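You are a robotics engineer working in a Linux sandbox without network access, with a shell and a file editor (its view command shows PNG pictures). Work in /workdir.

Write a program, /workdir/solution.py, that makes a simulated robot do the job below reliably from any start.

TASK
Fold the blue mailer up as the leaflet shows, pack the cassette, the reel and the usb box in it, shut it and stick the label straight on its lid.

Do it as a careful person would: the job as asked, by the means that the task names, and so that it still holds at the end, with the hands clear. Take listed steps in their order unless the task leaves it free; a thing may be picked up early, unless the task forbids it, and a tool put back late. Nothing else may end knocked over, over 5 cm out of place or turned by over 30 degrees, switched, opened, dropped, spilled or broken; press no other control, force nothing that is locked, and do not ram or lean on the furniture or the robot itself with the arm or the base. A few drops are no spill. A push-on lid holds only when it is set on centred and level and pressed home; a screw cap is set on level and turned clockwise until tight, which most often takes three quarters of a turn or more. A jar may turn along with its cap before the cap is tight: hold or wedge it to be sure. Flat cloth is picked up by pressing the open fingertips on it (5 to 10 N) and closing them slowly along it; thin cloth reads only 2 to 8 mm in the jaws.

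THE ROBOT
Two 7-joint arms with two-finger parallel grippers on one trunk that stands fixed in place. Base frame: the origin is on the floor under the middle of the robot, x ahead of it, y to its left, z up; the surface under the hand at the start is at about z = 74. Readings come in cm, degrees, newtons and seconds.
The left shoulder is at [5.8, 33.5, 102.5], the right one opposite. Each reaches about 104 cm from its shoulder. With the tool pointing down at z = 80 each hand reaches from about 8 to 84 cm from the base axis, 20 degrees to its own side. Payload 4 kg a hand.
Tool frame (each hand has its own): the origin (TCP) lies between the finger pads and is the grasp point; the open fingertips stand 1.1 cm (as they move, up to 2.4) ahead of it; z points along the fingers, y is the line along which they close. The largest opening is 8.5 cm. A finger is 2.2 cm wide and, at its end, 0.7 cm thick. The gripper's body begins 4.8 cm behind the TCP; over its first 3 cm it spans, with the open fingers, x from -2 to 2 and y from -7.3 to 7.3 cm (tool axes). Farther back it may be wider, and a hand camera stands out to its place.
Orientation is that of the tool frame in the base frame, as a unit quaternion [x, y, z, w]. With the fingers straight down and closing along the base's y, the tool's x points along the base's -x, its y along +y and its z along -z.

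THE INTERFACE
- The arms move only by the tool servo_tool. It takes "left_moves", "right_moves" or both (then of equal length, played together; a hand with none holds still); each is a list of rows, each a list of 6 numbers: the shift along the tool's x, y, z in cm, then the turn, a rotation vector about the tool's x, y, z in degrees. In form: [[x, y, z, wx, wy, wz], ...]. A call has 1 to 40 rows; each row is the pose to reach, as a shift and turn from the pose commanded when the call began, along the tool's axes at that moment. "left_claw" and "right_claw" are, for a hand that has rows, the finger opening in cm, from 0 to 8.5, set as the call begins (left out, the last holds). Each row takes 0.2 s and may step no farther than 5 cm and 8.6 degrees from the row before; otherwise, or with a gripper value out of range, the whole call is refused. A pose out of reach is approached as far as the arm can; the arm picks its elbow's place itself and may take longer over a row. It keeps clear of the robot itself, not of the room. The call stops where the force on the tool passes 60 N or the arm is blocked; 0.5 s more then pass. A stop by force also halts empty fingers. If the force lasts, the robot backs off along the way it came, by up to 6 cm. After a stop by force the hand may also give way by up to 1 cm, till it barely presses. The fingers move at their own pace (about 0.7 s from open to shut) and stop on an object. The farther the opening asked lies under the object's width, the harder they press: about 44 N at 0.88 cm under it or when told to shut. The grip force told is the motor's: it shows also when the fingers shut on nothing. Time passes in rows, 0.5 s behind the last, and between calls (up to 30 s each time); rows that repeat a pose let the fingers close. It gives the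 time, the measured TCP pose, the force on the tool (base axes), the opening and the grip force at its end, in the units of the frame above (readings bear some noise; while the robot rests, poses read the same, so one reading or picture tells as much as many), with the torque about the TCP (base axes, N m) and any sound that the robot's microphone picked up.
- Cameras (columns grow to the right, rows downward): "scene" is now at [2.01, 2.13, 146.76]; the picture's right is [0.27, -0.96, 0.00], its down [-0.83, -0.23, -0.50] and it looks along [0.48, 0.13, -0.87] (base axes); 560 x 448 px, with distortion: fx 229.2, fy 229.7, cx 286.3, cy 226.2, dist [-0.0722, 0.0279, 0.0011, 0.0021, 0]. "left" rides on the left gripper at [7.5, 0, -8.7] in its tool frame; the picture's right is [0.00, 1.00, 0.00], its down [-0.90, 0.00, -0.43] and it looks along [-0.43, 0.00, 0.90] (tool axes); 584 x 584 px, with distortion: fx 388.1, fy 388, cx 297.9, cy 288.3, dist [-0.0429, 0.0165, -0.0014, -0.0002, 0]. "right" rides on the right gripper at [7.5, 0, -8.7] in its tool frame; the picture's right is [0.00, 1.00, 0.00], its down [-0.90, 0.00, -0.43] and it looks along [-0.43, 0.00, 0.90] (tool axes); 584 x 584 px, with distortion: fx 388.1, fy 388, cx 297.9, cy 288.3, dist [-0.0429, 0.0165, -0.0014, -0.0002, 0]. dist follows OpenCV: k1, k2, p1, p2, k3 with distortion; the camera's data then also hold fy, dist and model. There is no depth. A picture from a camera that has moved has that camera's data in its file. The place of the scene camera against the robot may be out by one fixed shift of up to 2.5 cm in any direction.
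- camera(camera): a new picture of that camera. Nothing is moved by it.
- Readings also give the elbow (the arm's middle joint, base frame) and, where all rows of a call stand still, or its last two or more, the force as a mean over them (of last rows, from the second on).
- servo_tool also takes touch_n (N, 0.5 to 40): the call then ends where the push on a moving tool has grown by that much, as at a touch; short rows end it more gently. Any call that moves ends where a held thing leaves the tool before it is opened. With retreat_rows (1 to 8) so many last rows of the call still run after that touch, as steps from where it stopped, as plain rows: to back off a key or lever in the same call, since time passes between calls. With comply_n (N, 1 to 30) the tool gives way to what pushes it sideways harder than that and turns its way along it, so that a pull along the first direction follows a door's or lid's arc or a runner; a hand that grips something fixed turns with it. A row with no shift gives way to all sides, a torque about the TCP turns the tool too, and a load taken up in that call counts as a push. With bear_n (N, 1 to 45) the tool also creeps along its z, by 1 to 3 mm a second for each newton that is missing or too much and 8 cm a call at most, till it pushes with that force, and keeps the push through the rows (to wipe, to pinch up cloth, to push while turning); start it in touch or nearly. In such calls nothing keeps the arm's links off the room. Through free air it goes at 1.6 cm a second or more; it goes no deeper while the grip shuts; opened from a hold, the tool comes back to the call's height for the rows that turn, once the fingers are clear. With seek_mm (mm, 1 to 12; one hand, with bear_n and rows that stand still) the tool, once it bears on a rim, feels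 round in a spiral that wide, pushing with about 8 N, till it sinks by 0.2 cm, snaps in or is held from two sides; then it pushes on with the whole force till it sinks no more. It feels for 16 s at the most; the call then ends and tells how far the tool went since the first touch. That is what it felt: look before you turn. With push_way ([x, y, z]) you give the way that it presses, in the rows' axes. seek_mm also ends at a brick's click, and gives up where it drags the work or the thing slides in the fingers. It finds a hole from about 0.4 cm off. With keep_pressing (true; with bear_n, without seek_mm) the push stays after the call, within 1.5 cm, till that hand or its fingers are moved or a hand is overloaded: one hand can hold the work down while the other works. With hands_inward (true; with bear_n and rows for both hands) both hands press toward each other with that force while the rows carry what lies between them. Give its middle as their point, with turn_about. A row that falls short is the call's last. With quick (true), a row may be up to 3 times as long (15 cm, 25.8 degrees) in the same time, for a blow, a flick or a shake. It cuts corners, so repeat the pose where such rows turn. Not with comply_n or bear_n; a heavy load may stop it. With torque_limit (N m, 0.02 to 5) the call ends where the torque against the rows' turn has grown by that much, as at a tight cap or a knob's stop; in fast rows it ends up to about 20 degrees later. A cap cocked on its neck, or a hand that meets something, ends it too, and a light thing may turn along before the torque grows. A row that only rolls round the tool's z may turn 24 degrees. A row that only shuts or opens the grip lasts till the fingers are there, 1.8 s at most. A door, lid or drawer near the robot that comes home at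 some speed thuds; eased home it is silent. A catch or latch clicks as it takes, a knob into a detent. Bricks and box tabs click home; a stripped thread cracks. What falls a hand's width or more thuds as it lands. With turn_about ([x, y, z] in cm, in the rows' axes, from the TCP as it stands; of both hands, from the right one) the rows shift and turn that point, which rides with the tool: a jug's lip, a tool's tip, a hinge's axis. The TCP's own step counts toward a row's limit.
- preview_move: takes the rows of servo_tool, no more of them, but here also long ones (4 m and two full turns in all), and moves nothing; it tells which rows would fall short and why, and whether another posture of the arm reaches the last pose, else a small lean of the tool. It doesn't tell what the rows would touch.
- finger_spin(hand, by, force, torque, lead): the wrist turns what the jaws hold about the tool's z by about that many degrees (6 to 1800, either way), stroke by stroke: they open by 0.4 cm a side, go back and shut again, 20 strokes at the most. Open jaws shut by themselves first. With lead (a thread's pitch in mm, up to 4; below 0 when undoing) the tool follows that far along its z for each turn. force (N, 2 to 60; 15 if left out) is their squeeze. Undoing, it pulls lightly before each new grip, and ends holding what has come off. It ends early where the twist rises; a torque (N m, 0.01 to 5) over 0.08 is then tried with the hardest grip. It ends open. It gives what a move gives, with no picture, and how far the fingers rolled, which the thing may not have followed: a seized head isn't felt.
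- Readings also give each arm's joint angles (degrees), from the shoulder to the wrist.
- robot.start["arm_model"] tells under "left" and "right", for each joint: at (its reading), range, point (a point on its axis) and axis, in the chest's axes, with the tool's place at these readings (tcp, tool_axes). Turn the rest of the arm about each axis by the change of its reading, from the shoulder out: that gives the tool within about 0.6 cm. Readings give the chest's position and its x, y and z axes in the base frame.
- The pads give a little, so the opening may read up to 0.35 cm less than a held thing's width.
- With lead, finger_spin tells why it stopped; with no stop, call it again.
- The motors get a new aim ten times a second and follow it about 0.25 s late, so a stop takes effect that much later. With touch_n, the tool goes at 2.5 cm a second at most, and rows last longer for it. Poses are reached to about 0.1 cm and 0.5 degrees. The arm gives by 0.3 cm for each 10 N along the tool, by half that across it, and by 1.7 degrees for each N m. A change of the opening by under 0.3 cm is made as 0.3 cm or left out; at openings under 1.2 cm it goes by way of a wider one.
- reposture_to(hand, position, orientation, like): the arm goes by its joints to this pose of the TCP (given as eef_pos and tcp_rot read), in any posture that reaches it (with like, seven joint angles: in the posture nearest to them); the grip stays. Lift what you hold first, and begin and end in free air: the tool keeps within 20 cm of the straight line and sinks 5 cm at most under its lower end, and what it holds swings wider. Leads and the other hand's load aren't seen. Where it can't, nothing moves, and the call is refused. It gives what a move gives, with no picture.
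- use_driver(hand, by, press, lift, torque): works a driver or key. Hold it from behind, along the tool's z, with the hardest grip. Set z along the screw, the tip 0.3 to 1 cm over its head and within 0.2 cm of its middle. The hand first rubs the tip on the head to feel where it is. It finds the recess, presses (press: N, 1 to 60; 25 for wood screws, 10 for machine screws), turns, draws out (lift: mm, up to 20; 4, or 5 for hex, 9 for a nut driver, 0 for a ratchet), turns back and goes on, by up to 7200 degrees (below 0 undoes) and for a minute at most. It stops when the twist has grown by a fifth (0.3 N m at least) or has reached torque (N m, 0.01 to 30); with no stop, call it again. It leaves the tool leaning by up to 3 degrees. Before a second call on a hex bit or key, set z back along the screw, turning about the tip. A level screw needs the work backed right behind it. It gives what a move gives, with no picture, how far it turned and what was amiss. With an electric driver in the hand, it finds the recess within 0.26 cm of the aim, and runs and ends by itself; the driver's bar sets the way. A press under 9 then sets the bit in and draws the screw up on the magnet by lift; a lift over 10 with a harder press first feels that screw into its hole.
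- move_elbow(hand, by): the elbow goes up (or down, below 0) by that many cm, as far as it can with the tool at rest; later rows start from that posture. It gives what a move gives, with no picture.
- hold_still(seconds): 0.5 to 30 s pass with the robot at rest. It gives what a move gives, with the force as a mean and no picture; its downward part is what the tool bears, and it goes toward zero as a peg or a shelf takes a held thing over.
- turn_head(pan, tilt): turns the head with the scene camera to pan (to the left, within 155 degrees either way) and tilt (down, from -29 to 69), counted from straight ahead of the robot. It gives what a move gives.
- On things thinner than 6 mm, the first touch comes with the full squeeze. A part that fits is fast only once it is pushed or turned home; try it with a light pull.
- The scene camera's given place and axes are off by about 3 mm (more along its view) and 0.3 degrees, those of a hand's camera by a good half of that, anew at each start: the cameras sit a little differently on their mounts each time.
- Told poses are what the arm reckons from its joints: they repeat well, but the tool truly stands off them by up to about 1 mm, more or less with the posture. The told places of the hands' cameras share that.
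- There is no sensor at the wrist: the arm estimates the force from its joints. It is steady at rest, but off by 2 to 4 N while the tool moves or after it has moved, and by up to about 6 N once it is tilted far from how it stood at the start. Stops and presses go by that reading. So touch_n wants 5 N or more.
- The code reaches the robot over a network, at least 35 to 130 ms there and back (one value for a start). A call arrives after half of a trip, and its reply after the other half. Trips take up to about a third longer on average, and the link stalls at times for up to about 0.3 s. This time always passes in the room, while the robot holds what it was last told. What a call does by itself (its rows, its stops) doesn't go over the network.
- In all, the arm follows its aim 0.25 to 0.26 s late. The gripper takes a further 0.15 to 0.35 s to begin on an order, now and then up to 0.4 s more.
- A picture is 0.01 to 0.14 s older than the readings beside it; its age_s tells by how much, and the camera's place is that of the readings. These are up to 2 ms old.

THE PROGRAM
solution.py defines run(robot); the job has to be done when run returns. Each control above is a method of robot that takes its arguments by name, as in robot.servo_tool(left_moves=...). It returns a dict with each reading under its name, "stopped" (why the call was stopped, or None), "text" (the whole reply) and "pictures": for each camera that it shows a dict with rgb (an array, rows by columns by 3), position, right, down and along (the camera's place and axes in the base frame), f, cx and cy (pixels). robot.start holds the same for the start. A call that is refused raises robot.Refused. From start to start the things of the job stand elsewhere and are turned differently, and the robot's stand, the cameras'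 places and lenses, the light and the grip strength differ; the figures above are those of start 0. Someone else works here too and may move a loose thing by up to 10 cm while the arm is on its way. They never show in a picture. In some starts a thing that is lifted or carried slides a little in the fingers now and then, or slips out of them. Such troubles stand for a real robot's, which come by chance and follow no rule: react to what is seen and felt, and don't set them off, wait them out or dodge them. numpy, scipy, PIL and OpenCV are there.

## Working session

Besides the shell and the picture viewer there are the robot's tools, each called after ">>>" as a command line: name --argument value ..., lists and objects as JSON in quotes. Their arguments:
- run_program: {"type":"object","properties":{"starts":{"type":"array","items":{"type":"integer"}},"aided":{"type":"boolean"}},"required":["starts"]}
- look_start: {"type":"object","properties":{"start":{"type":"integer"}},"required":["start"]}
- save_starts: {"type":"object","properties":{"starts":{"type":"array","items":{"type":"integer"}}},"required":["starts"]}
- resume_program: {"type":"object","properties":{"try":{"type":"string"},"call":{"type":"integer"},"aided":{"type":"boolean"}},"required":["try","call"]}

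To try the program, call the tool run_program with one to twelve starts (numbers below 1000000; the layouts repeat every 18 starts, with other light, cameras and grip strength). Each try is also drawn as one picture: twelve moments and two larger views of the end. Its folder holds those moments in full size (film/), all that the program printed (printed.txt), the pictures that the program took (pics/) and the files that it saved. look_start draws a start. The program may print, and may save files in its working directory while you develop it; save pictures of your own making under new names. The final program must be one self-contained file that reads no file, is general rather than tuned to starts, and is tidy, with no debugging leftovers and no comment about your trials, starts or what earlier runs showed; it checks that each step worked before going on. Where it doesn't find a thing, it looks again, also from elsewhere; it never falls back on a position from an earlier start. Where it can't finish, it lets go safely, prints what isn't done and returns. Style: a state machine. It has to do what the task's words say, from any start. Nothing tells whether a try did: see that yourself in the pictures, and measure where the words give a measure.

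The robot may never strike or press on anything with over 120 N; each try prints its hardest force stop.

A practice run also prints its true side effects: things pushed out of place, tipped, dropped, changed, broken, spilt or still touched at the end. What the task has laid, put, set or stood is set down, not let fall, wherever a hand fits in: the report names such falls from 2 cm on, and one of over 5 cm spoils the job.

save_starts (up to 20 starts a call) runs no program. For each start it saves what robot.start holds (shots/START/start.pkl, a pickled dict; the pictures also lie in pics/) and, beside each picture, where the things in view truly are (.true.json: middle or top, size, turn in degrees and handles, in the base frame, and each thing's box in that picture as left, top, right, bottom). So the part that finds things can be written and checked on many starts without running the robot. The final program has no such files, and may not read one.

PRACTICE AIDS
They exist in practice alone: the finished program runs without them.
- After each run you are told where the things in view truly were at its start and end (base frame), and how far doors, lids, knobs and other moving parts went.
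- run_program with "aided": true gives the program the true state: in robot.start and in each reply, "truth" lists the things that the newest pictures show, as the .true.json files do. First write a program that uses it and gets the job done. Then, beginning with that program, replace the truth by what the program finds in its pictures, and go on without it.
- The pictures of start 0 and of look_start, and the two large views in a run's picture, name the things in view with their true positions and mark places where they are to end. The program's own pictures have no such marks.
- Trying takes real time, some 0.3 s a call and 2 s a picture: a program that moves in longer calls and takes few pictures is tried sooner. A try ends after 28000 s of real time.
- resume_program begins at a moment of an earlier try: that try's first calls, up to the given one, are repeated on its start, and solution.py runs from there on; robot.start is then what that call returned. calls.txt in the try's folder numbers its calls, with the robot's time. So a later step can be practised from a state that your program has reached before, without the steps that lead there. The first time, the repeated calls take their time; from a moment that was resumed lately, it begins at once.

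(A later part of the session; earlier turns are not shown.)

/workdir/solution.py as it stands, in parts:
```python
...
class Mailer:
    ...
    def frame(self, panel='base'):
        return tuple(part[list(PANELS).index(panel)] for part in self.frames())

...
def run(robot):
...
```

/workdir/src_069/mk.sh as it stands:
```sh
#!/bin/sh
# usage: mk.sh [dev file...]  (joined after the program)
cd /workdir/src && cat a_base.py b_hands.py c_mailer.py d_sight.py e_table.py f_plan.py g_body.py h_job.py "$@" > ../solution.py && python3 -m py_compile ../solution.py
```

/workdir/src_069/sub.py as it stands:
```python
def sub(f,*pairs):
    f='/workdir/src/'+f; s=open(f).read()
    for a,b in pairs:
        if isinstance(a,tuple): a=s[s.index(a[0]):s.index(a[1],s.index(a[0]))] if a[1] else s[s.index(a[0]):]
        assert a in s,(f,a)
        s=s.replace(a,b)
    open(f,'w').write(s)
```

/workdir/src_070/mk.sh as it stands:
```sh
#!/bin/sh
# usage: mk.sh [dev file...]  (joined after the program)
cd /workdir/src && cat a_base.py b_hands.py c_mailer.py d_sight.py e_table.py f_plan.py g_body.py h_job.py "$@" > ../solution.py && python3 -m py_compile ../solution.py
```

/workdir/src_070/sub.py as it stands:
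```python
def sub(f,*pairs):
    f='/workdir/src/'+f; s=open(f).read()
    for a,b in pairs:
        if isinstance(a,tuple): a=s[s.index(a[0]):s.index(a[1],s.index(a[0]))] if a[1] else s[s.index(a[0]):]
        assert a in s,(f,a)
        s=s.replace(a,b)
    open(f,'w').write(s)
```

```bash
cd /workdir/src && wc h_job.py && head -c 29000 h_job.py
```

```text
  624  4068 32482 h_job.py


class Job(Worker):
    """The states. Each checks on the last look whether its step is done and then names the next; else it does the step and looks."""

    def survey(self):
        """find the mailer, the table and the label"""
        b = self.hands
        b.turn_head(3)
        self.go_home()
        scene = self.view('scene')
        M = search_mailer(scene, Mailer(50, 0, 0), np.arange(26, 76, 2.0), np.arange(-36, 32, 2.0), range(0, 360, 8), 1.6)
        M = search_mailer(scene, M, M.x + np.arange(-2, 2.1, 0.5), M.y + np.arange(-2, 2.1, 0.5), M.yaw + np.arange(-6, 7, 2), 0.6)
        rough, _ = fit_mailer([scene], M, {})
        views = []
        for hand, s in SIDE.items():
            for camera in 180, 90 * s:
                b.go(hand, viewing(hand, rough.point(*PIVOT), 35, (-6, -6 * s), camera), rest=1)
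                views.append(self.view(hand))
            b.go(hand, b.raised(hand, 32), HOME[hand])
        M = search_mailer(views[0], rough, rough.x + np.arange(-4, 4.1, 0.5), rough.y + np.arange(-4, 4.1, 0.5), [rough.yaw], 0.6)
        M, _ = fit_mailer(views, M, {})
        self.trims['scene'][:3] += scene.axes.T @ vec(M.x - rough.x, M.y - rough.y, 0)
        for _ in range(2):
            M, share = fit_mailer([scene] + views, M, {}, calibrate=True)
        if share < 0.7:
            raise Failed('the flat mailer was not found')
        self.mailer, self.table = M, Table(scene, M)
        self.places = self.table.places()
        return self.arrange,

    def arrange(self):
        """clear the items away and turn the blank square to the robot"""
        if not self.scene or len(self.items) < len(ITEMS):
            self.find_items()
            return self.arrange,
        if self.off_place(self.places[0], 1.0):
            path, hit = plan_slide(self.mailer, self.places[0], self.table, self.items)
        else:
            path, hit = pivot_of(self.mailer)[None], [name for name in self.items if self.in_the_way(name)]
        if hit:
            self.park(hit[0], path)
        elif len(path) > 1:
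            self.slide(path)
        else:
            self.parked = {name: middle for name, (middle, _) in self.items.items()}
            self.scene = self.lifted = None
            return self.open_up,
        return self.arrange,

    def clear_way(self, state):
        """move aside what has come into the hands' way"""
        self.find_items()
        for name in filter(self.in_the_way, list(self.items)):
            self.park(name, pivot_of(self.mailer)[None])
        self.scene = self.lifted = None
        return state

    def in_the_way(self, name):
        """Whether an item that has no place yet, or has left it, lies where the hands will work or won't get at it once the box stands."""
        item = self.items[name]
        if name in self.parked and np.linalg.norm(item[0] - self.parked[name]) < 2:
            return False
        return work_gaps((self.mailer, self.places[1]), rim_of(name, *item)).min() < 0.2 or not best_grasp(name, *item, self.solids(name, self.places[1]), worst=20)

    def park(self, name, path):
        b = self.hands
        grasp = best_grasp(name, *self.items[name], self.solids(name)) or (0, 4, 0)
        solids = self.solids(name, self.places[1])
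        for middle, yaw in parking_places(name, path, (mailer_at(path[-1]), self.places[1]), self.table, self.items):
            camera = best_grasp(name, middle, yaw, solids, grasp[1:2], (0,), 15)
            if camera:
                break
        else:
            raise Failed(f'there is no free place for the {name}')
        pitch, extra = self.take(name)
        p, R = holding(middle, camera[0], pitch, 0, name)
        start = b.aim['right']
        b.go('right', (start[0] + 3.5 * UP, start[1]), self.beside(start, 4), self.beside((p, R), 4), (p + 3.5 * UP, R), (p + (1 + extra) * UP, R), step=3)
        self.set_down((p + extra * UP, R))
        b.go('right', (p - 12 * R[:, 2], R))
        self.items[name] = middle, yaw
        self.parked = {**self.parked, name: middle} if len(path) == 1 else {}
        self.go_home()
        self.scene = self.view('scene')

    def slide(self, path):
        """Moves the flat blank along as much of the path as the hands reach, caged by a fingertip in two opposite nooks."""
        b = self.hands
        count, nook = stroke(path)

        def fingers(hand, pivot, z, out=0.0):
            M, at = mailer_at(pivot), SIDE[hand] * nook
            return M.tip_at(*(at + out * np.sign(at))[:2], z, M.tool(0, 0, -90 * np.sign(at[1])))
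        first, last = path[0], path[count - 1]
        b.both(*[[b.raised(h, 22), fingers(h, first, 22, 0.8), fingers(h, first, 1.5, 0.8), fingers(h, first, 0.4, 0.8), fingers(h, first, -0.2, 0.8)] for h in SIDE], (0, 0), rest=2)
        z = {hand: self.floor(hand) - 0.12 for hand in SIDE}
        b.both(*[[fingers(h, first, z[h], 0.8)] + [fingers(h, pivot, z[h]) for pivot in path[:count]] for h in SIDE], step=10, rest=1)
        b.both(*[[fingers(h, last, z[h], 0.5), fingers(h, last, 3, 0.5), fingers(h, last, 18)] for h in SIDE])
        self.items = {name: item for name, item in self.items.items() if not rides(self.mailer, item[0])}
        self.mailer = mailer_at(last)
        self.look()

    def open_up(self):
        """get the lid and the front wall off the table"""
        b, M = self.hands, self.mailer
        if M.folds['back'] > 6 and M.folds['front'] > 12:
            return self.back_wall,
        self.expected = {'front': 22, 'base': 11, 'back': 11}
        far, near, R = M.tool(30, 0, 90), M.tool(0, 0), M.tool(0, -ramp(M.x, (43, 47), (22, 30)))
        flat = M.folded({'front': 0, 'back': 0})
        b.both([M.tip_at(-6, -13, 15, near), M.tip_at(-2.6, -14.2, 5, near)], [M.tip_at(14, 6, 20, far), M.tip_at(-2.6, 9, 8, far)])
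        self.hold('right', -2.6, 9, far, 28, (0, -5))
        if M.folds['back'] <= 6:
            edge = lambda a: flat.folded({'base': a}).edge_push('front', -2.6, -12.12, (1, 0), near, 0.05)
            self.pry('left', edge, M.way(0, 1), 12, (1, 2, 3.5, 5.5, 8, 11, 15, 20, 25, 30, 36, 42))
            b.go('left', M.tip_at(-2.6, -12, 12, near))
        arc = lambda a: flat.folded({'front': a}).edge_push('front', -3.5, -12.12, (1, 0), R, 2.0)
        b.go('left', M.tip_at(-3.5, -15, 9, near), M.tip_at(-3.5, -15, 4, R), M.tip_at(-3.5, -14, 0.2, R), arc(28), step=3)
        self.let_go('right', M.tip_at(-2.6, 9, 4, far), M.tip_at(4, 1, 4, far))
        self.hold('right', 4, 0, far)
        b.go('left', *map(arc, (35, 42, 52)), rest=3)
        b.go('left', arc(38), M.tip_at(-3.5, -16, 3, R), M.tip_at(-6, -15, 10, R))
        self.let_go('right', M.tip_at(6, 0, 12, far))
        self.look()
        return self.open_up,

    def behind_lid(self, hand):
        """The way from beside the box to behind its standing lid."""
        M, s = self.mailer, SIDE[hand]
        return [M.tip_at(22 * s, 0, 17, M.tool(30 * s, 0, -90 - 90 * s)), M.tip_at(22 * s, 8, 15, M.tool(40 * s, 10, 90)), M.tip_at(19 * s, 16, 14, M.tool(55 * s, 20, 90))]

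    def back_wall(self):
        """fold the back wall up"""
        b, M = self.hands, self.mailer
        now = M.folds['back']
        if now > 80:
            return self.front_wall,
        self.expected = {'base': 0, 'back': 92, 'lid': -20, 'left back ear': -43, 'right back ear': -43}
        square = Mailer(M.x, M.y, -90)
        tilt = ramp(self.table.far - M.point(7.8, 25.5)[0], (2.5, 4.5, 10.5), (-25, -19, -8))
        aside = lambda pose, up: (pose[0] + square.way(5, 0, up), pose[1])

        def raise_lid(a, low=False):
            lean, camera = (45, -110) if low else (52, ramp(a, (30, 70), (130, 90)))
            R = square.tool(lean, ramp(a, (20, 80), (tilt, 16)), camera)
            return M.folded({'back': a, 'lid': 0, 'tuck': 0}).edge_push('tuck', 7.8, 25.5, (0, 1), R, 2.4 if low else 2.8)

        def push_lid(a, height=5.4):
            R = M.tool(ramp(a, (112, 140), (50, 15)), ramp(a, (90, 120, 140), (20, 8, 12)), 90)
            return M.folded({'back': a, 'lid': -max(0, a - 128) * 1.1}).face_push('back', ramp(a, (112, 140), (6.5, 3.5)), 5.65 + height, R)
        holder = M.tool(-10, -41)
        self.hold('left', -4, -3.3, holder, via=[M.tip_at(-6, -4, 9, holder), M.tip_at(-4, -3.3, 4, holder)])
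        if now < 22:
            start = raise_lid(now - 4, True)
            b.go('right', M.tip_at(17, 12, 20, start[1]), aside(start, 8), aside(start, 3))
            b.go('right', aside(start, 0), touch_n=18)
            b.go('right', *[raise_lid(a, True) for a in (*np.arange(now - 4, 60, 6), 64)], rest=5)
            b.go('right', *[raise_lid(a, True) for a in (52, 40, 28, 18)], aside(raise_lid(18, True), 0), aside(raise_lid(18, True), 8))
            now = 24
        start = raise_lid(now - 7)
        b.go('right', b.raised('right', 16), aside(start, 8), aside(start, 0))
        b.go('right', *map(raise_lid, np.arange(now - 7, 81, 6)), push_lid(86, 17), push_lid(90, 13))
        b.go('right', push_lid(94, 10), push_lid(102, 9), push_lid(110, 7), *map(push_lid, (116, 124, 130, 135, 140, 145, 150, 155, 160, 165)))
        b.wait(3)
        b.go('right', push_lid(171), push_lid(177))
        b.wait(9)
        p, R = push_lid(78, 9)
        b.go('right', *map(push_lid, (165, 150, 135, 120)), push_lid(105, 6), push_lid(92, 7), (p, R), (p + M.way(3, 5, 2), R), *self.behind_lid('right')[::-1])
        self.let_go('left', M.tip_at(-4, -3.3, 4, holder), M.tip_at(-8, -5, 12, holder))
        self.look()
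        return self.back_wall,

    def front_wall(self):
        """fold the front wall up"""
        b, M = self.hands, self.mailer
        now = M.folds['front']
        if now > 80:
            return self.ear, 'left', 'front'
        self.expected = {'front': 90, 'left front ear': -43, 'right front ear': -43}
        holder, low = M.tool(16, -14), M.tool(0, -18)
        self.hold('right', 4.2, 2.4, holder, 25, via=[M.tip_at(6, -2, 14, holder), M.tip_at(4.2, 2, 3, holder)])

        def arc(a):
            return M.folded({'front': a}).edge_push('front', -6.3, -12.12, (1, 0), M.tool(-ramp(a, (30, 90), (0, 10)), -ramp(a, (90, 125), (18, 5))), 1.4)
        b.go('left', M.tip_at(-8, -14.5, 12, low), M.tip_at(-6, -14.5, 5, low), M.tip_at(-6, -14.5, 0.2 + now / 20 * (now > 35), low), *map(arc, [*np.linspace(now + 2, 130, 11), *range(135, 166, 5)]))
        b.wait(3)
        b.go('left', arc(171))
        b.wait(6)
        b.go('left', *map(arc, (160, 150, 135, 115, 95, 75)), M.tip_at(-6, -12, 8, low), M.tip_at(-14, -10, 14, low))
        self.let_go('right', M.tip_at(4.2, 1.5, 6, holder), M.tip_at(7, -2, 14, holder))
        self.look()
        return self.front_wall,

    def ear(self, hand, wall):
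        """fold the ears in"""
        b, M, s = self.hands, self.mailer, SIDE[hand]
        ear = f'{hand} {wall} ear'
        now = M.folds[ear]
        if now > 76:
            return (self.ear, hand, 'back') if wall == 'front' else (self.ear, 'right', 'front') if hand == 'left' else (self.square, 'right')

        self.expected = {ear: 88}

        def arc(a, gap=0.0):
            if wall == 'back':
                R = M.tool(s * ramp(a, (10, 60, 90, 150), (48, 38, 30, 22)), ramp(a, (0, 60, 150), (-13, -10, -14)), -90 - s * ramp(a, (0, 60), (45, 0)))
                x, y = ramp(a, (10, 60), (13.4, 12.8)), ramp(a, (10, 60), (9, 8.4))
            else:
                R = M.tool(s * ramp(a, (0, 90), (8, 20)), ramp(a, (100, 150), (0, 6)))
                x, y = ramp(a, (20, 60), (13.2, 12.8)), -8.4
            return M.folded({ear: a}).face_push(ear, s * x, y, R, gap)
        self.hold_tray(other(hand))
        p, R = arc(now, 1.5)
        b.go(hand, M.tip_at(20 * s, -2, 14, R), (p + M.way(5 * s, 0, 6), R), (p + M.way(2.2 * s, 0, 0.5), R), (p, R), *map(arc, np.arange(now + 6, 148, 13)), arc(154))
        b.wait(5)
        b.go(hand, *map(arc, (140, 125, 105, 85, 70)), M.tip_at(16 * s, 0, 4, M.tool(30 * s, -5)), M.tip_at(18 * s, -3, 14, M.tool(30 * s, -5)))
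        self.leave_tray(other(hand))
        self.look()
        return self.ear, hand, wall

    def square(self, side, least=87.5):
        """stand the front and back walls square"""
        b, M = self.hands, self.mailer
        if min(M.folds['back'], M.folds['front']) > least:
            return self.pry_side, side
        self.expected = {'back': 91, 'front': 90, 'lid': -10}
        self.hold_tray('left')
        if M.folds['back'] <= 89:
            R = M.tool(55, 22, 90)
            push = lambda a, gap=0.0: M.folded({'back': 81 + a / 3, 'lid': -21 + a}).face_push('lid', 6, 20, R, gap)
            clear = M.face_push('lid', 6, 20, R, 2)
            b.go('right', *self.behind_lid('right'), clear, push(10), push(18), push(26), rest=3)
            b.go('right', push(15), push(0, 2), *self.behind_lid('right')[::-1])
        if M.folds['front'] <= 89:
            R = M.tool(28, -4)
            push = lambda a, gap=0.0: M.folded({'front': a}).face_push('front', 7.6, -10.9, R, gap)
            b.go('right', M.tip_at(18, -7, 14, R), M.tip_at(14, -9, 8, R), push(M.folds['front'] - 3, 1.5), push(85), push(93), rest=2)
            b.go('right', push(80, 1.5), M.tip_at(16, -8, 10, R))
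        self.leave_tray('left')
        self.look()
        return self.square, side, max(least - 1.5, 82)

    def pry_side(self, hand):
        """get a side wall off the table"""
        b, M, s = self.hands, self.mailer, SIDE[hand]
        outer, top, inner = (f'{hand} {name}' for name in ('outer', 'top', 'inner'))
        if M.point(22.7 * s, 0, 0, inner)[2] > TABLE + 1.4:
            return self.raise_side, hand
        self.expected = {top: 4, inner: 16}
        self.hold_tray(other(hand))
        R = M.tool(0, 0, 90 + 90 * s)
        b.go(hand, M.tip_at(23 * s, -3, 15, M.tool(0, 0)), M.tip_at(24.5 * s, 0, 10, M.tool(0, 0, -90 - 45 * s)), M.tip_at(24.5 * s, 0, 3, R))
        self.pry(hand, lambda g: M.folded({outer: 0, top: g / 2, inner: g / 2}).edge_push(inner, 22.7 * s, 0, (0, s), R, 0.05), M.way(-s, 0), 11, (2, 5, 9, 14, 21, 28, 36, 44, 52))
        b.go(hand, M.tip_at(25 * s, 0, 6, R), M.tip_at(23 * s, -3, 14, M.tool(0, 0)))
        self.leave_tray(other(hand))
        self.look()
        return self.pry_side, hand

    def raise_side(self, hand):
        """fold a side wall up"""
        b, M, s = self.hands, self.mailer, SIDE[hand]
        outer, top, inner = (f'{hand} {name}' for name in ('outer', 'top', 'inner'))
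        if M.folds[outer] > 22:
            return self.roll_side, hand
        self.expected = {outer: 37, top: 4, inner: 18}

        def up(a, overlap=2.0):
            return M.folded({outer: a, top: a / 6, inner: 18 + min(a / 2, 15)}).edge_push(inner, 22.7 * s, 0, (0, s), M.tool(s * ramp(a, (10, 60), (35, 50)), 0), overlap)
        self.hold_tray(other(hand))
        R = up(0)[1]
        b.go(hand, M.tip_at(25 * s, 0, 14, R), M.tip_at(25 * s, 0, 4, R))
        b.go(hand, M.tip_at(24 * s, 0, 0.25, R), touch_n=18)
        b.go(hand, up(0, 1.4), up(4, 1.5), up(9, 1.7), *map(up, range(16, 73, 8)), rest=5)
        b.go(hand, up(55), up(38), M.tip_at(22 * s, 0, 8, M.tool(55 * s, 0)), M.tip_at(22 * s, -2, 15, M.tool(40 * s, 0)))
        self.leave_tray(other(hand))
        self.look()
        return self.raise_side, hand

    def roll_side(self, hand):
        """roll an inner wall over till its tabs click"""
        b, M, s = self.hands, self.mailer, SIDE[hand]
        walls = outer, top, inner = [f'{hand} {name}' for name in ('outer', 'top', 'inner')]
        a0, t0, i0 = (M.folds[name] for name in walls)
        if 'click' in b.heard and a0 > 82 and t0 + i0 > 145:
            locked, b.heard = dict.fromkeys([*walls, f'{hand} back ear', f'{hand} front ear'], 90), ''
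            self.mailer = M.folded(locked)
            self.fixed |= {*locked, *('front', 'back') * (hand == 'left')}
            return (self.make_room,) if hand == 'right' else (self.pack,)
        self.expected, b.heard = dict.fromkeys(walls, 90), b.heard * (a0 > 82)

        # The narrow top strip has to be folded first, by a push close to it: only then do the tabs spring into their slots.
        def lead(g):
            i = max(i0 + 8, 30, g - 97)
            return (90, g - i, i), ramp(g, (min(t0 + i0, 125) + 15, 155), (1.0, 2.1))
        steps = [lead(g) for g in np.linspace(min(t0 + i0, 120) + 15, 138, 10)]
        w = max(self.roll_depth(hand, *step) for step in steps) / 0.93
        arc = [(a0 - 2, 2), *[(a, 0) for a in np.linspace(a0, 90, 8)]]
        rise = [self.rolling(hand, (a, t0 + 2, i0 + 4), ramp(a, (40, 60), (3, 1)), w, 55, gap=gap) for a, gap in arc]
        if t0 + i0 > 75:
            R = rise[0][1]
            tip = vec(0, np.sign(R[:, 1] @ M.way(s, 0)) * w / 2, tip_length(w))
            rise = [M.folded({outer: a}).face_push(outer, 15.5 * s, 2.2, R, gap, tip) for a, gap in arc]
        self.hold_tray(other(hand))
        p, R = rise[0]
        b.go(hand, (p + M.way(2 * s, -2, 10), R), (p + M.way(0.7 * s, 0, 3), R), *rise, claw=w)
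        b.go(hand, *[self.rolling(hand, *step, w) for step in steps], step=0.25)
        self.leave_tray(other(hand))
        b.go(hand, *[self.rolling(hand, *lead(g), 1.9) for g in (146, 155)], claw=1.9, step=0.25)
        b.wait(3)
        b.go(hand, self.rolling(hand, (90, 94, 62), 3.4, 2.5, 0, 22), self.rolling(hand, (90, 90, 70), 4.7, 2.5, 0, 33), claw=2.5, step=0.6)
        return self.lock_side(hand)

    def roll_depth(self, hand, folds, reach):
        """How far inside the upright outer wall a point of the inner wall lies, this far from its crease."""
        S, s = self.mailer.folded({f'{hand} {name}': a for name, a in zip(('outer', 'top', 'inner'), folds)}), SIDE[hand]
        return (S.point((16.5 + reach) * s, 0, 0, f'{hand} inner') - S.point(9.47 * s, 0)) @ S.way(-s, 0)

    def rolling(self, hand, folds, reach, w, lean=None, tilt=10, gap=0.0):
        """The pose with one fingertip on the inner wall. Unless a lean is given, the other one backs the outer wall."""
        S, s = self.mailer.folded({f'{hand} {name}': a for name, a in zip(('outer', 'top', 'inner'), folds)}), SIDE[hand]
        if lean is None:
            lean = np.clip(math.degrees(math.acos(min(1, self.roll_depth(hand, folds, reach) / w))), 0, ramp(sum(folds[1:]), (115, 170), (55, 0)))
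        R = turn(S.way(0, 1), s * lean) @ S.tool(0, -tilt)
        y, n = np.sign(R[:, 1] @ S.way(-s, 0)), np.clip(8 * R.T @ S.frame(f'{hand} inner')[0][:, 2], -1, 1)
        return S.face_push(f'{hand} inner', (16.5 + reach) * s, 2.2, R, gap, vec(1.1 * n[0], y * (w / 2 + 0.7 * max(n[1] * y, 0)), tip_length(w)))

    def lock_side(self, hand):
        """Squeezes the rolled wall to about its thickness, which brings the tabs over their slots, and presses it home with the palm."""
        b, M, s = self.hands, self.mailer, SIDE[hand]
        R = M.tool(0, -33)
        p = M.point(9 * s, 2.2, 2.35) - tip_length(1) * R[:, 2]
        down = lambda force: b.pushing(hand, (vec(p[0], p[1], TABLE + 3.4 + 0.4 * (not force)), R), -force * UP)
        b.go(hand, (p, R), claw=1.5, rest=2)
        for w, force in (0.85, 32), (0.8, 42), (0.92, 48), (0.7, 48), (0.97, 48), (0.85, 48):
            b.go(hand, down(0), claw=w, rest=5)
            b.go(hand, down(12), down(force), rest=4)
            if 'click' in b.heard:
                b.go(hand, down(12), claw=1.2, rest=4)
                b.go(hand, down(42), rest=4)
                break
            b.go(hand, down(0), claw=1.5, rest=3)
        b.go(hand, (p, R), claw=2.5 if 'click' in b.heard else 7, rest=3)
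        b.go(hand, (p - 8 * R[:, 2] + 2 * UP, R), (p - 8 * R[:, 2] + M.way(8 * s, 0, 8), R))
        self.look()
        return self.roll_side, hand

    def make_room(self):
        """move the tray so that the left hand gets at its side"""
        if not self.off_place(self.places[1], 1.6):
            return self.square, 'left'
        self.shift('right', self.places[1].folded(self.mailer.folds))
        return self.make_room,

    def pack(self):
        """pack the cassette, the reel and the usb box"""
        b, M = self.hands, self.mailer
        todo = [name for name in PACKING if name not in self.packed]
        if not todo:
            return self.tuck,
        name = todo[0]
        if name not in self.items or not self.scene:
            self.find_items()
            if name == self.lifted and name not in self.items and self.in_box(name):
                self.packed.append(name)
            return self.pack,
        x, layer = PACKING[name]
        pitch, extra = self.take(name)
        middle = M.point(x, 0.35, CARD + (layer + 1) * ITEM_HEIGHT + extra)
        p, R = holding(middle, M.yaw - 90, pitch, 0, name)
        start, over = b.aim['right'], (vec(*p[:2], TABLE + 11) + M.way(0, -pitch / 12), R)
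        b.go('right', (start[0] + 3.5 * UP, start[1]), self.beside(start, 4), self.beside(over, 5), self.beside(over, 9.6), over, step=3)
        self.set_down((p, R), 2.2)
        self.packed.append(name)
        del self.items[name]
        if name == 'usb box':
            R = M.tool(0, -4)
            b.go('right', M.tip_at(x, 0.35, 3.2, R))
            b.go('right', M.tip_at(1.2, 0.35, 3.2, R), claw=0, rest=3)
            b.go('right', M.tip_at(1.2, 0.35, 1, R), M.tip_at(-1.7, 0.35, 1, R), M.tip_at(-0.7, 0.35, 1, R), step=1.5)
        b.go('right', (b.aim['right'][0] - 9 * R[:, 2], R))
        self.look()
        return self.pack,

    def tuck(self):
        """fold the lid's tuck flap"""
        b, M = self.hands, self.mailer
        now = M.folds['tuck']
        if now > 52:
            return self.wing, 'right'
        self.expected = {'tuck': 64}

        def pinch(a, out=0.0):
            S = M.folded({'tuck': a})
            P = S.frame('tuck')[0]
            R = facing(-P[:, 0] * math.cos(0.4) - P[:, 1] * math.sin(0.4), P[:, 1])
            return S.point(5.2, 25.3, CARD / 2, 'tuck') - (tip_length(0.3) + out) * R[:, 2], R
        self.grip_wall('left')
        b.go('right', M.tip_at(18, 2, 20, M.tool(40, 0, 180)), pinch(now, 6), pinch(now), claw=3.5)
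        b.go('right', pinch(now), claw=0, rest=3)
        b.go('right', *map(pinch, np.arange(now + 7, 110, 7)), pinch(110))
        b.wait(5)
        b.go('right', *map(pinch, np.linspace(110, 68, 6)))
        b.go('right', pinch(68), claw=2.5, rest=3)
        b.go('right', pinch(68, 6), pinch(68, 11))
        self.leave_wall('left')
        self.look()
        return self.tuck,

    def wing(self, hand):
        """fold the lid's wings"""
        b, M, s = self.hands, self.mailer, SIDE[hand]
        wing = f'{hand} wing'
        now = M.folds[wing]
        if now > 92:
            return (self.wing, 'left') if hand == 'right' else (self.shut,)
        self.expected = {wing: 101}
        out, up, front = (M.frame('lid')[0] * (s, 1, 1)).T
        R = facing(-0.8 * out - 0.3 * front - 0.52 * up, up)
        y = np.sign(R[:, 1] @ front)

        def sweep(a, reach, w, gap=0.0):
            S = M.folded({wing: a})
            n = R.T @ S.frame(wing)[0][:, 2]
            return S.face_push(wing, (8.18 + reach) * s, 18.2, R, gap + 1.1 * abs(n[0]), tip=vec(0, y * (w / 2 + 0.7 * (n[1] * y > 0)), tip_length(w)))
        away = lambda p: (p + 12 * out + 9 * front + 3 * UP, M.tool(40 * s, 0, 90 + 90 * s))
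        self.grip_wall(other(hand))
        p, _ = sweep(now, 4.6, 5.6, 2.5 if now < 45 else 1)
        b.go(hand, away(p), (p + 3.5 * out + UP, R), (p, R), claw=5.6)
        b.go(hand, *[sweep(a, ramp(a, (45, 100), (4.6, 4.2)), 5.6) for a in np.arange(now, 108, 14)], sweep(114, 4.2, 5.6))
        closing = [(128, 3.8, 4), (143, 3.4, 2.4), (158, 3.2, 1.3)]
        for a, reach, w in closing:
            b.go(hand, sweep(a, reach, w), claw=w, rest=1)
        b.wait(6)
        for a, reach, w in closing[1::-1]:
            b.go(hand, sweep(a, reach, w), claw=w)
        p, _ = sweep(90, 4.2, 5.6)
        b.go(hand, sweep(110, 4.2, 5.6), (p, R), (p + 5 * out, R), away(p), claw=5.6)
        self.leave_wall(other(hand))
        self.look()
        return self.wing, hand

    def shut(self):
        """shut the lid with its flaps inside"""
        b, M = self.hands, self.mailer
        now = M.folds['lid']
        if now + M.folds['back'] > 177:
            return self.fetch_label,
        if M.x < self.places[1].x - 3.5:
            self.push_back(Mailer(self.places[1].x, M.y, wrap(-90, M.yaw), M.folds))
            return self.shut,
        self.expected = {'lid': 90, 'tuck': 88}

        def straddle(lid, up=0.0):
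            S = M.folded({'lid': lid, 'tuck': ramp(lid, (35, 53), (107, 123))})
            R = M.tool(0, -ramp(lid, (-12, 30, 60), (-7, 8, 22)), 180)
            across = R[:, 1] * np.sign(R[:, 1] @ M.way(0, -1))
            back, fore = S.frame('lid')[0], S.frame('tuck')[0]
            a, c = (S.point(0, 23.06, CARD / 2, 'lid') - P[:, 2] * CARD / 2 for P in (back, fore))
            down = np.linalg.lstsq(np.array([back[:, 1], fore[:, 1]]).T, 4.7 * across - (c - a), rcond=None)[0][0]
            return a - down * back[:, 1] + across * 4.7 / 2 - (tip_length(4.7) + up) * R[:, 2], R

        def push(lid, w):
            R = M.tool(0, -ramp(lid, (65, 85), (22, 0)), 180)
            return M.folded({'lid': lid}).face_push('lid', 0, 19.4, R, tip=vec(0, np.sign(R[:, 1] @ M.way(0, 1)) * w / 2, tip_length(w)))
        R = M.tool(-38, 24, 90)
        stop = lambda gap, z=2.5: (M.point(0, 5.8 + gap, z) - R @ corner(R, M.way(0, -1)), R)
        around = [M.tip_at(-20, 0, 20, M.tool(-25, 0, 0)), M.tip_at(-15, 10, 17, M.tool(-35, 15, 70)), M.tip_at(-7, 11, 9, R), stop(3.5, 4), stop(1.5)]
        p, Rp = straddle(now - 3, 5.5)
        b.go('right', (p + M.way(14, -3, 2), M.tool(15, 0, 180)), (p, Rp), straddle(now - 3, 3), claw=4.7)
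        b.go('right', straddle(now - 3), step=1)
        b.go('right', *map(straddle, np.arange(now + 2, 33, 5)), straddle(max(now, 35)))
        b.go('left', *around)
        b.go('left', stop(-0.1), step=1, rest=1)
        b.go('right', *map(straddle, range(38, 67, 2)), step=0.2)
        b.go('right', push(66, 5.8), claw=5.8, rest=2)
        b.go('right', push(69, 5.8), push(72, 5.8))
        b.go('right', push(72, 7), claw=7, rest=2)
        b.go('right', *[push(lid, 7) for lid in (76, 80, 83, 86, 90, 92)], b.pushing('right', push(92, 7), -10 * UP), rest=1)
        b.wait(6)
        p, Rp = push(90, 7)
        b.go('right', (p + 5 * UP, Rp), (p + M.way(10, 0, 12), Rp))
        b.go('left', *around[::-1])
        self.look()
        return self.shut,

    def by_feeder(self):
        return label_grip(vec(48, max(self.mailer.y + 8, 0), TABLE + 19), -85, self.skew)

    def holds_label(self):
        return 0.015 < self.hands.opening('right') < 0.2

    def label_on_feeder(self, middle, yaw):
        view = self.view('left')
        middle, yaw, score = fit_label(view, view.dark, middle, yaw)
        if score < 0.3:
            raise Failed('the label was not seen on the feeder')
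        return middle, yaw

    def fetch_label(self):
        """take the label off the feeder"""
        b = self.hands
        if self.holds_label():
            return self.lay_label,
        self.go_home()
        found = self.table.label_place(self.view('scene'))
        if not found:
            b.turn_head(25)
            found = self.table.label_place(self.view('scene'))
            b.turn_head(3)
        if not found:
            raise Failed('the label was not found')
        b.go('left', viewing('left', found[0], 38, (0, -8), -135), rest=1)
        middle, yaw = self.label_on_feeder(*found)
        self.skew = float(np.clip(-100 - yaw, -8, 0))
        grip = lambda up, out=0.0: label_grip(middle + up * UP, yaw, self.skew, out=out)
        b.go('right', self.by_feeder(), grip(10, 4.5), claw=2.6, rest=1)
        middle, yaw = self.label_on_feeder(middle, yaw)
        b.go('right', grip(8, 4.5), grip(0.4, 4.5), grip(0.4), touch_n=12, rest=1)
        b.go('right', grip(0.7), claw=0, rest=7)
        if not self.holds_label():
            raise Failed('the fingers did not get the label alone')
        b.go('right', grip(8), step=0.7)
        b.go('right', grip(10), self.by_feeder(), step=2, rest=1)
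        b.go('left', b.raised('left', 34), HOME['left'])
        return self.lay_label,

    def label_on_lid(self, height):
        """How far the left hand's camera sees the label, this high over the lid, shifted and turned from where it belongs."""
        M, view = self.mailer, self.view('left')
        goal = M.point(*LABEL_AT) + height * UP
        middle, yaw, score = fit_label(view, view.blue, goal, M.yaw)
        if score < 0.3:
            raise Failed('the label is not seen on the lid')
        return middle - goal, yaw - M.yaw

    def over_label(self):
        return viewing('left', self.mailer.point(*LABEL_AT), 26, (-6, 10), -120)

    def lay_label(self):
        """lay the label straight on the lid"""
        b, M = self.hands, self.mailer
        if not self.holds_label():
      
```

```bash
cd /workdir/src && tail -c 3700 h_job.py; head -c 600 a_base.py; cp -r /workdir/src /workdir/src_071
```

```text
ewing('left', self.mailer.point(*LABEL_AT), 26, (-6, 10), -120)

    def lay_label(self):
        """lay the label straight on the lid"""
        b, M = self.hands, self.mailer
        if not self.holds_label():
            return (self.rub_label,) if self.laid else (self.fetch_label,)
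        middle, yaw = M.point(*LABEL_AT), M.yaw
        grip = lambda up, roll=0.0, out=0.0: label_grip(middle + (1 + up) * UP, yaw, self.skew, roll, out)
        b.both([self.over_label()], [grip(9), grip(9, 14)], step=3, rest=3)
        for last in False, False, True:
            b.go('right', grip(6, 14), step=2)
            b.go('right', grip(1, 14), grip(0.4, 7), grip(0), step=0.6, rest=2)
            off, turned = self.label_on_lid(0.65)
            if last or (np.linalg.norm(off) < 0.35 and abs(turned) < 2):
                break
            b.go('right', grip(1, 14), grip(6, 14), step=1)
            middle, yaw = middle - off, yaw - turned
        R = M.tool(-20, 5, 0)
        on = M.tip_at(1, 0.5, LABEL_AT[2], R)
        b.go('left', (on[0] + 8 * UP, R), (on[0] + 2 * UP, R))
        b.press('left', on, -UP, 10)
        self.laid = True
        b.go('right', grip(0.4), claw=1.2, rest=5)
        b.go('right', grip(0.4, 0, 5), step=0.7)
        b.go('right', grip(10, 0, 8))
        self.let_go('left', (on[0] + 10 * UP, R))
        self.look()
        return self.rub_label,

    def rub_label(self):
        """rub the label down"""
        b, M = self.hands, self.mailer
        left, right, (x, _, z) = M.tool(-35, 0), M.tool(35, 0), LABEL_AT
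        on = M.tip_at(-6.5, 0, z, left)
        b.go('left', (on[0] + 8 * UP, left), (on[0] + UP, left))
        z += (b.press('left', on, -UP, 16) - on[0])[2]
        for y in 0, 1.8, -1.8, 3.5, -3.5:
            start, end = (M.tip_at(x + dx, y, z, right) for dx in (-4.3, 4.6))
            b.go('right', (start[0] + 2 * UP, right))
            b.go('right', start, *[b.pushing('right', pose, -8 * UP) for pose in (start, start, end, end)], step=1.2)
            b.go('right', (end[0] + 2 * UP, right))
        b.go('right', b.raised('right', 16))
        self.let_go('left', (on[0] + 10 * UP, left))
        self.expected = {'lid': 90}
        self.look()
        return self.finish,

    def finish(self):
        """check the lid and the label, and stand clear"""
        M = self.mailer
        if M.folds['lid'] + M.folds['back'] < 175:
            return self.rub_label,
        self.hands.go('left', self.over_label(), rest=1)
        off, turned = self.label_on_lid(0)
        self.go_home()
        if np.linalg.norm(off) > 1 or abs(turned) > 5:
            print('Not done: the label does not lie straight in its place on the lid.')
        return None

    def recover(self, state):
        """get the hands clear and find the mailer again"""
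        self.scene = None
        self.back_off()
        self.go_home()
        if self.mailer:
            self.look()
        if state[0] == self.clear_way:
            return state[1]
        return (self.clear_way, state) if state[0] in (self.back_wall, self.pry_side, self.raise_side) else state


def run(robot):
    job = Job(robot)
    state, visits = (job.survey,), Counter()
    while state:
        step, *args = state
        visits[state] += 1
        if visits[state] > (16 if step in (job.arrange, job.pack, job.recover) else 7):
            print(f'Not done: could not {step.__doc__}; the steps after it were left out.')
            return
        try:
            state = step(*args)
        except (Failed, robot.Refused) as trouble:
            print(f'Trying to {step.__doc__}: {trouble}')
            if step != job.recover:
                state = job.recover, state
import math
import re
from collections import Counter
from contextlib import suppress

import numpy as np
import cv2
from scipy.spatial.transform import Rotation as Rot

TABLE = 74.0
SIDE = {'left': -1, 'right': 1}
CAM_AT = np.array([7.5, 0, -8.7])
CAM_AXES = np.array([[0, 1, 0], [-0.9023, 0, -0.4311], [-0.4311, 0, 0.9023]]).T
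UP = np.array([0, 0, 1.0])
JOINT_STIFFNESS = np.array([115e3] * 4 + [60e3] * 3)
TOOL_GIVE = np.diag([0.015, 0.015, 0.03])


class Failed(Exception):
    """A step that did not work."""


def vec(*v):
    return np.array(v, float)


def unit(v):
```

```bash
cd /workdir/src && cat > /tmp/e.py <<'E'
from sub import sub
sub('a_base.py',("import math\nimport re\n", '''"""Folds the blue mailer, packs the cassette, the reel and the usb box, shuts it and sticks the label on its lid.

The states are the methods of Job, in the order in which they follow each other; run() steps through them.
Lengths are in cm, angles in degrees, forces in N. A pose is a position and a matrix of tool axes, in the base frame.
"""
import math
import re
'''))
E
PYTHONPATH=. python3 /tmp/e.py && ./mk.sh && head -12 ../solution.py && grep -n "OPT\|truth\|open(\|pickle\|imwrite" ../solution.py; python3 -m pyflakes ../solution.py 2>&1 | head; md5sum ../solution.py
```

```text
"""Folds the blue mailer, packs the cassette, the reel and the usb box, shuts it and sticks the label on its lid.

The states are the methods of Job, in the order in which they follow each other; run() steps through them.
Lengths are in cm, angles in degrees, forces in N. A pose is a position and a matrix of tool axes, in the base frame.
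"""
import math
import re
from collections import Counter
from contextlib import suppress

import numpy as np
import cv2
python3.13: No module named pyflakes
d15d80bc42b818f069998bbdcb6f5e7d  ../solution.py
```

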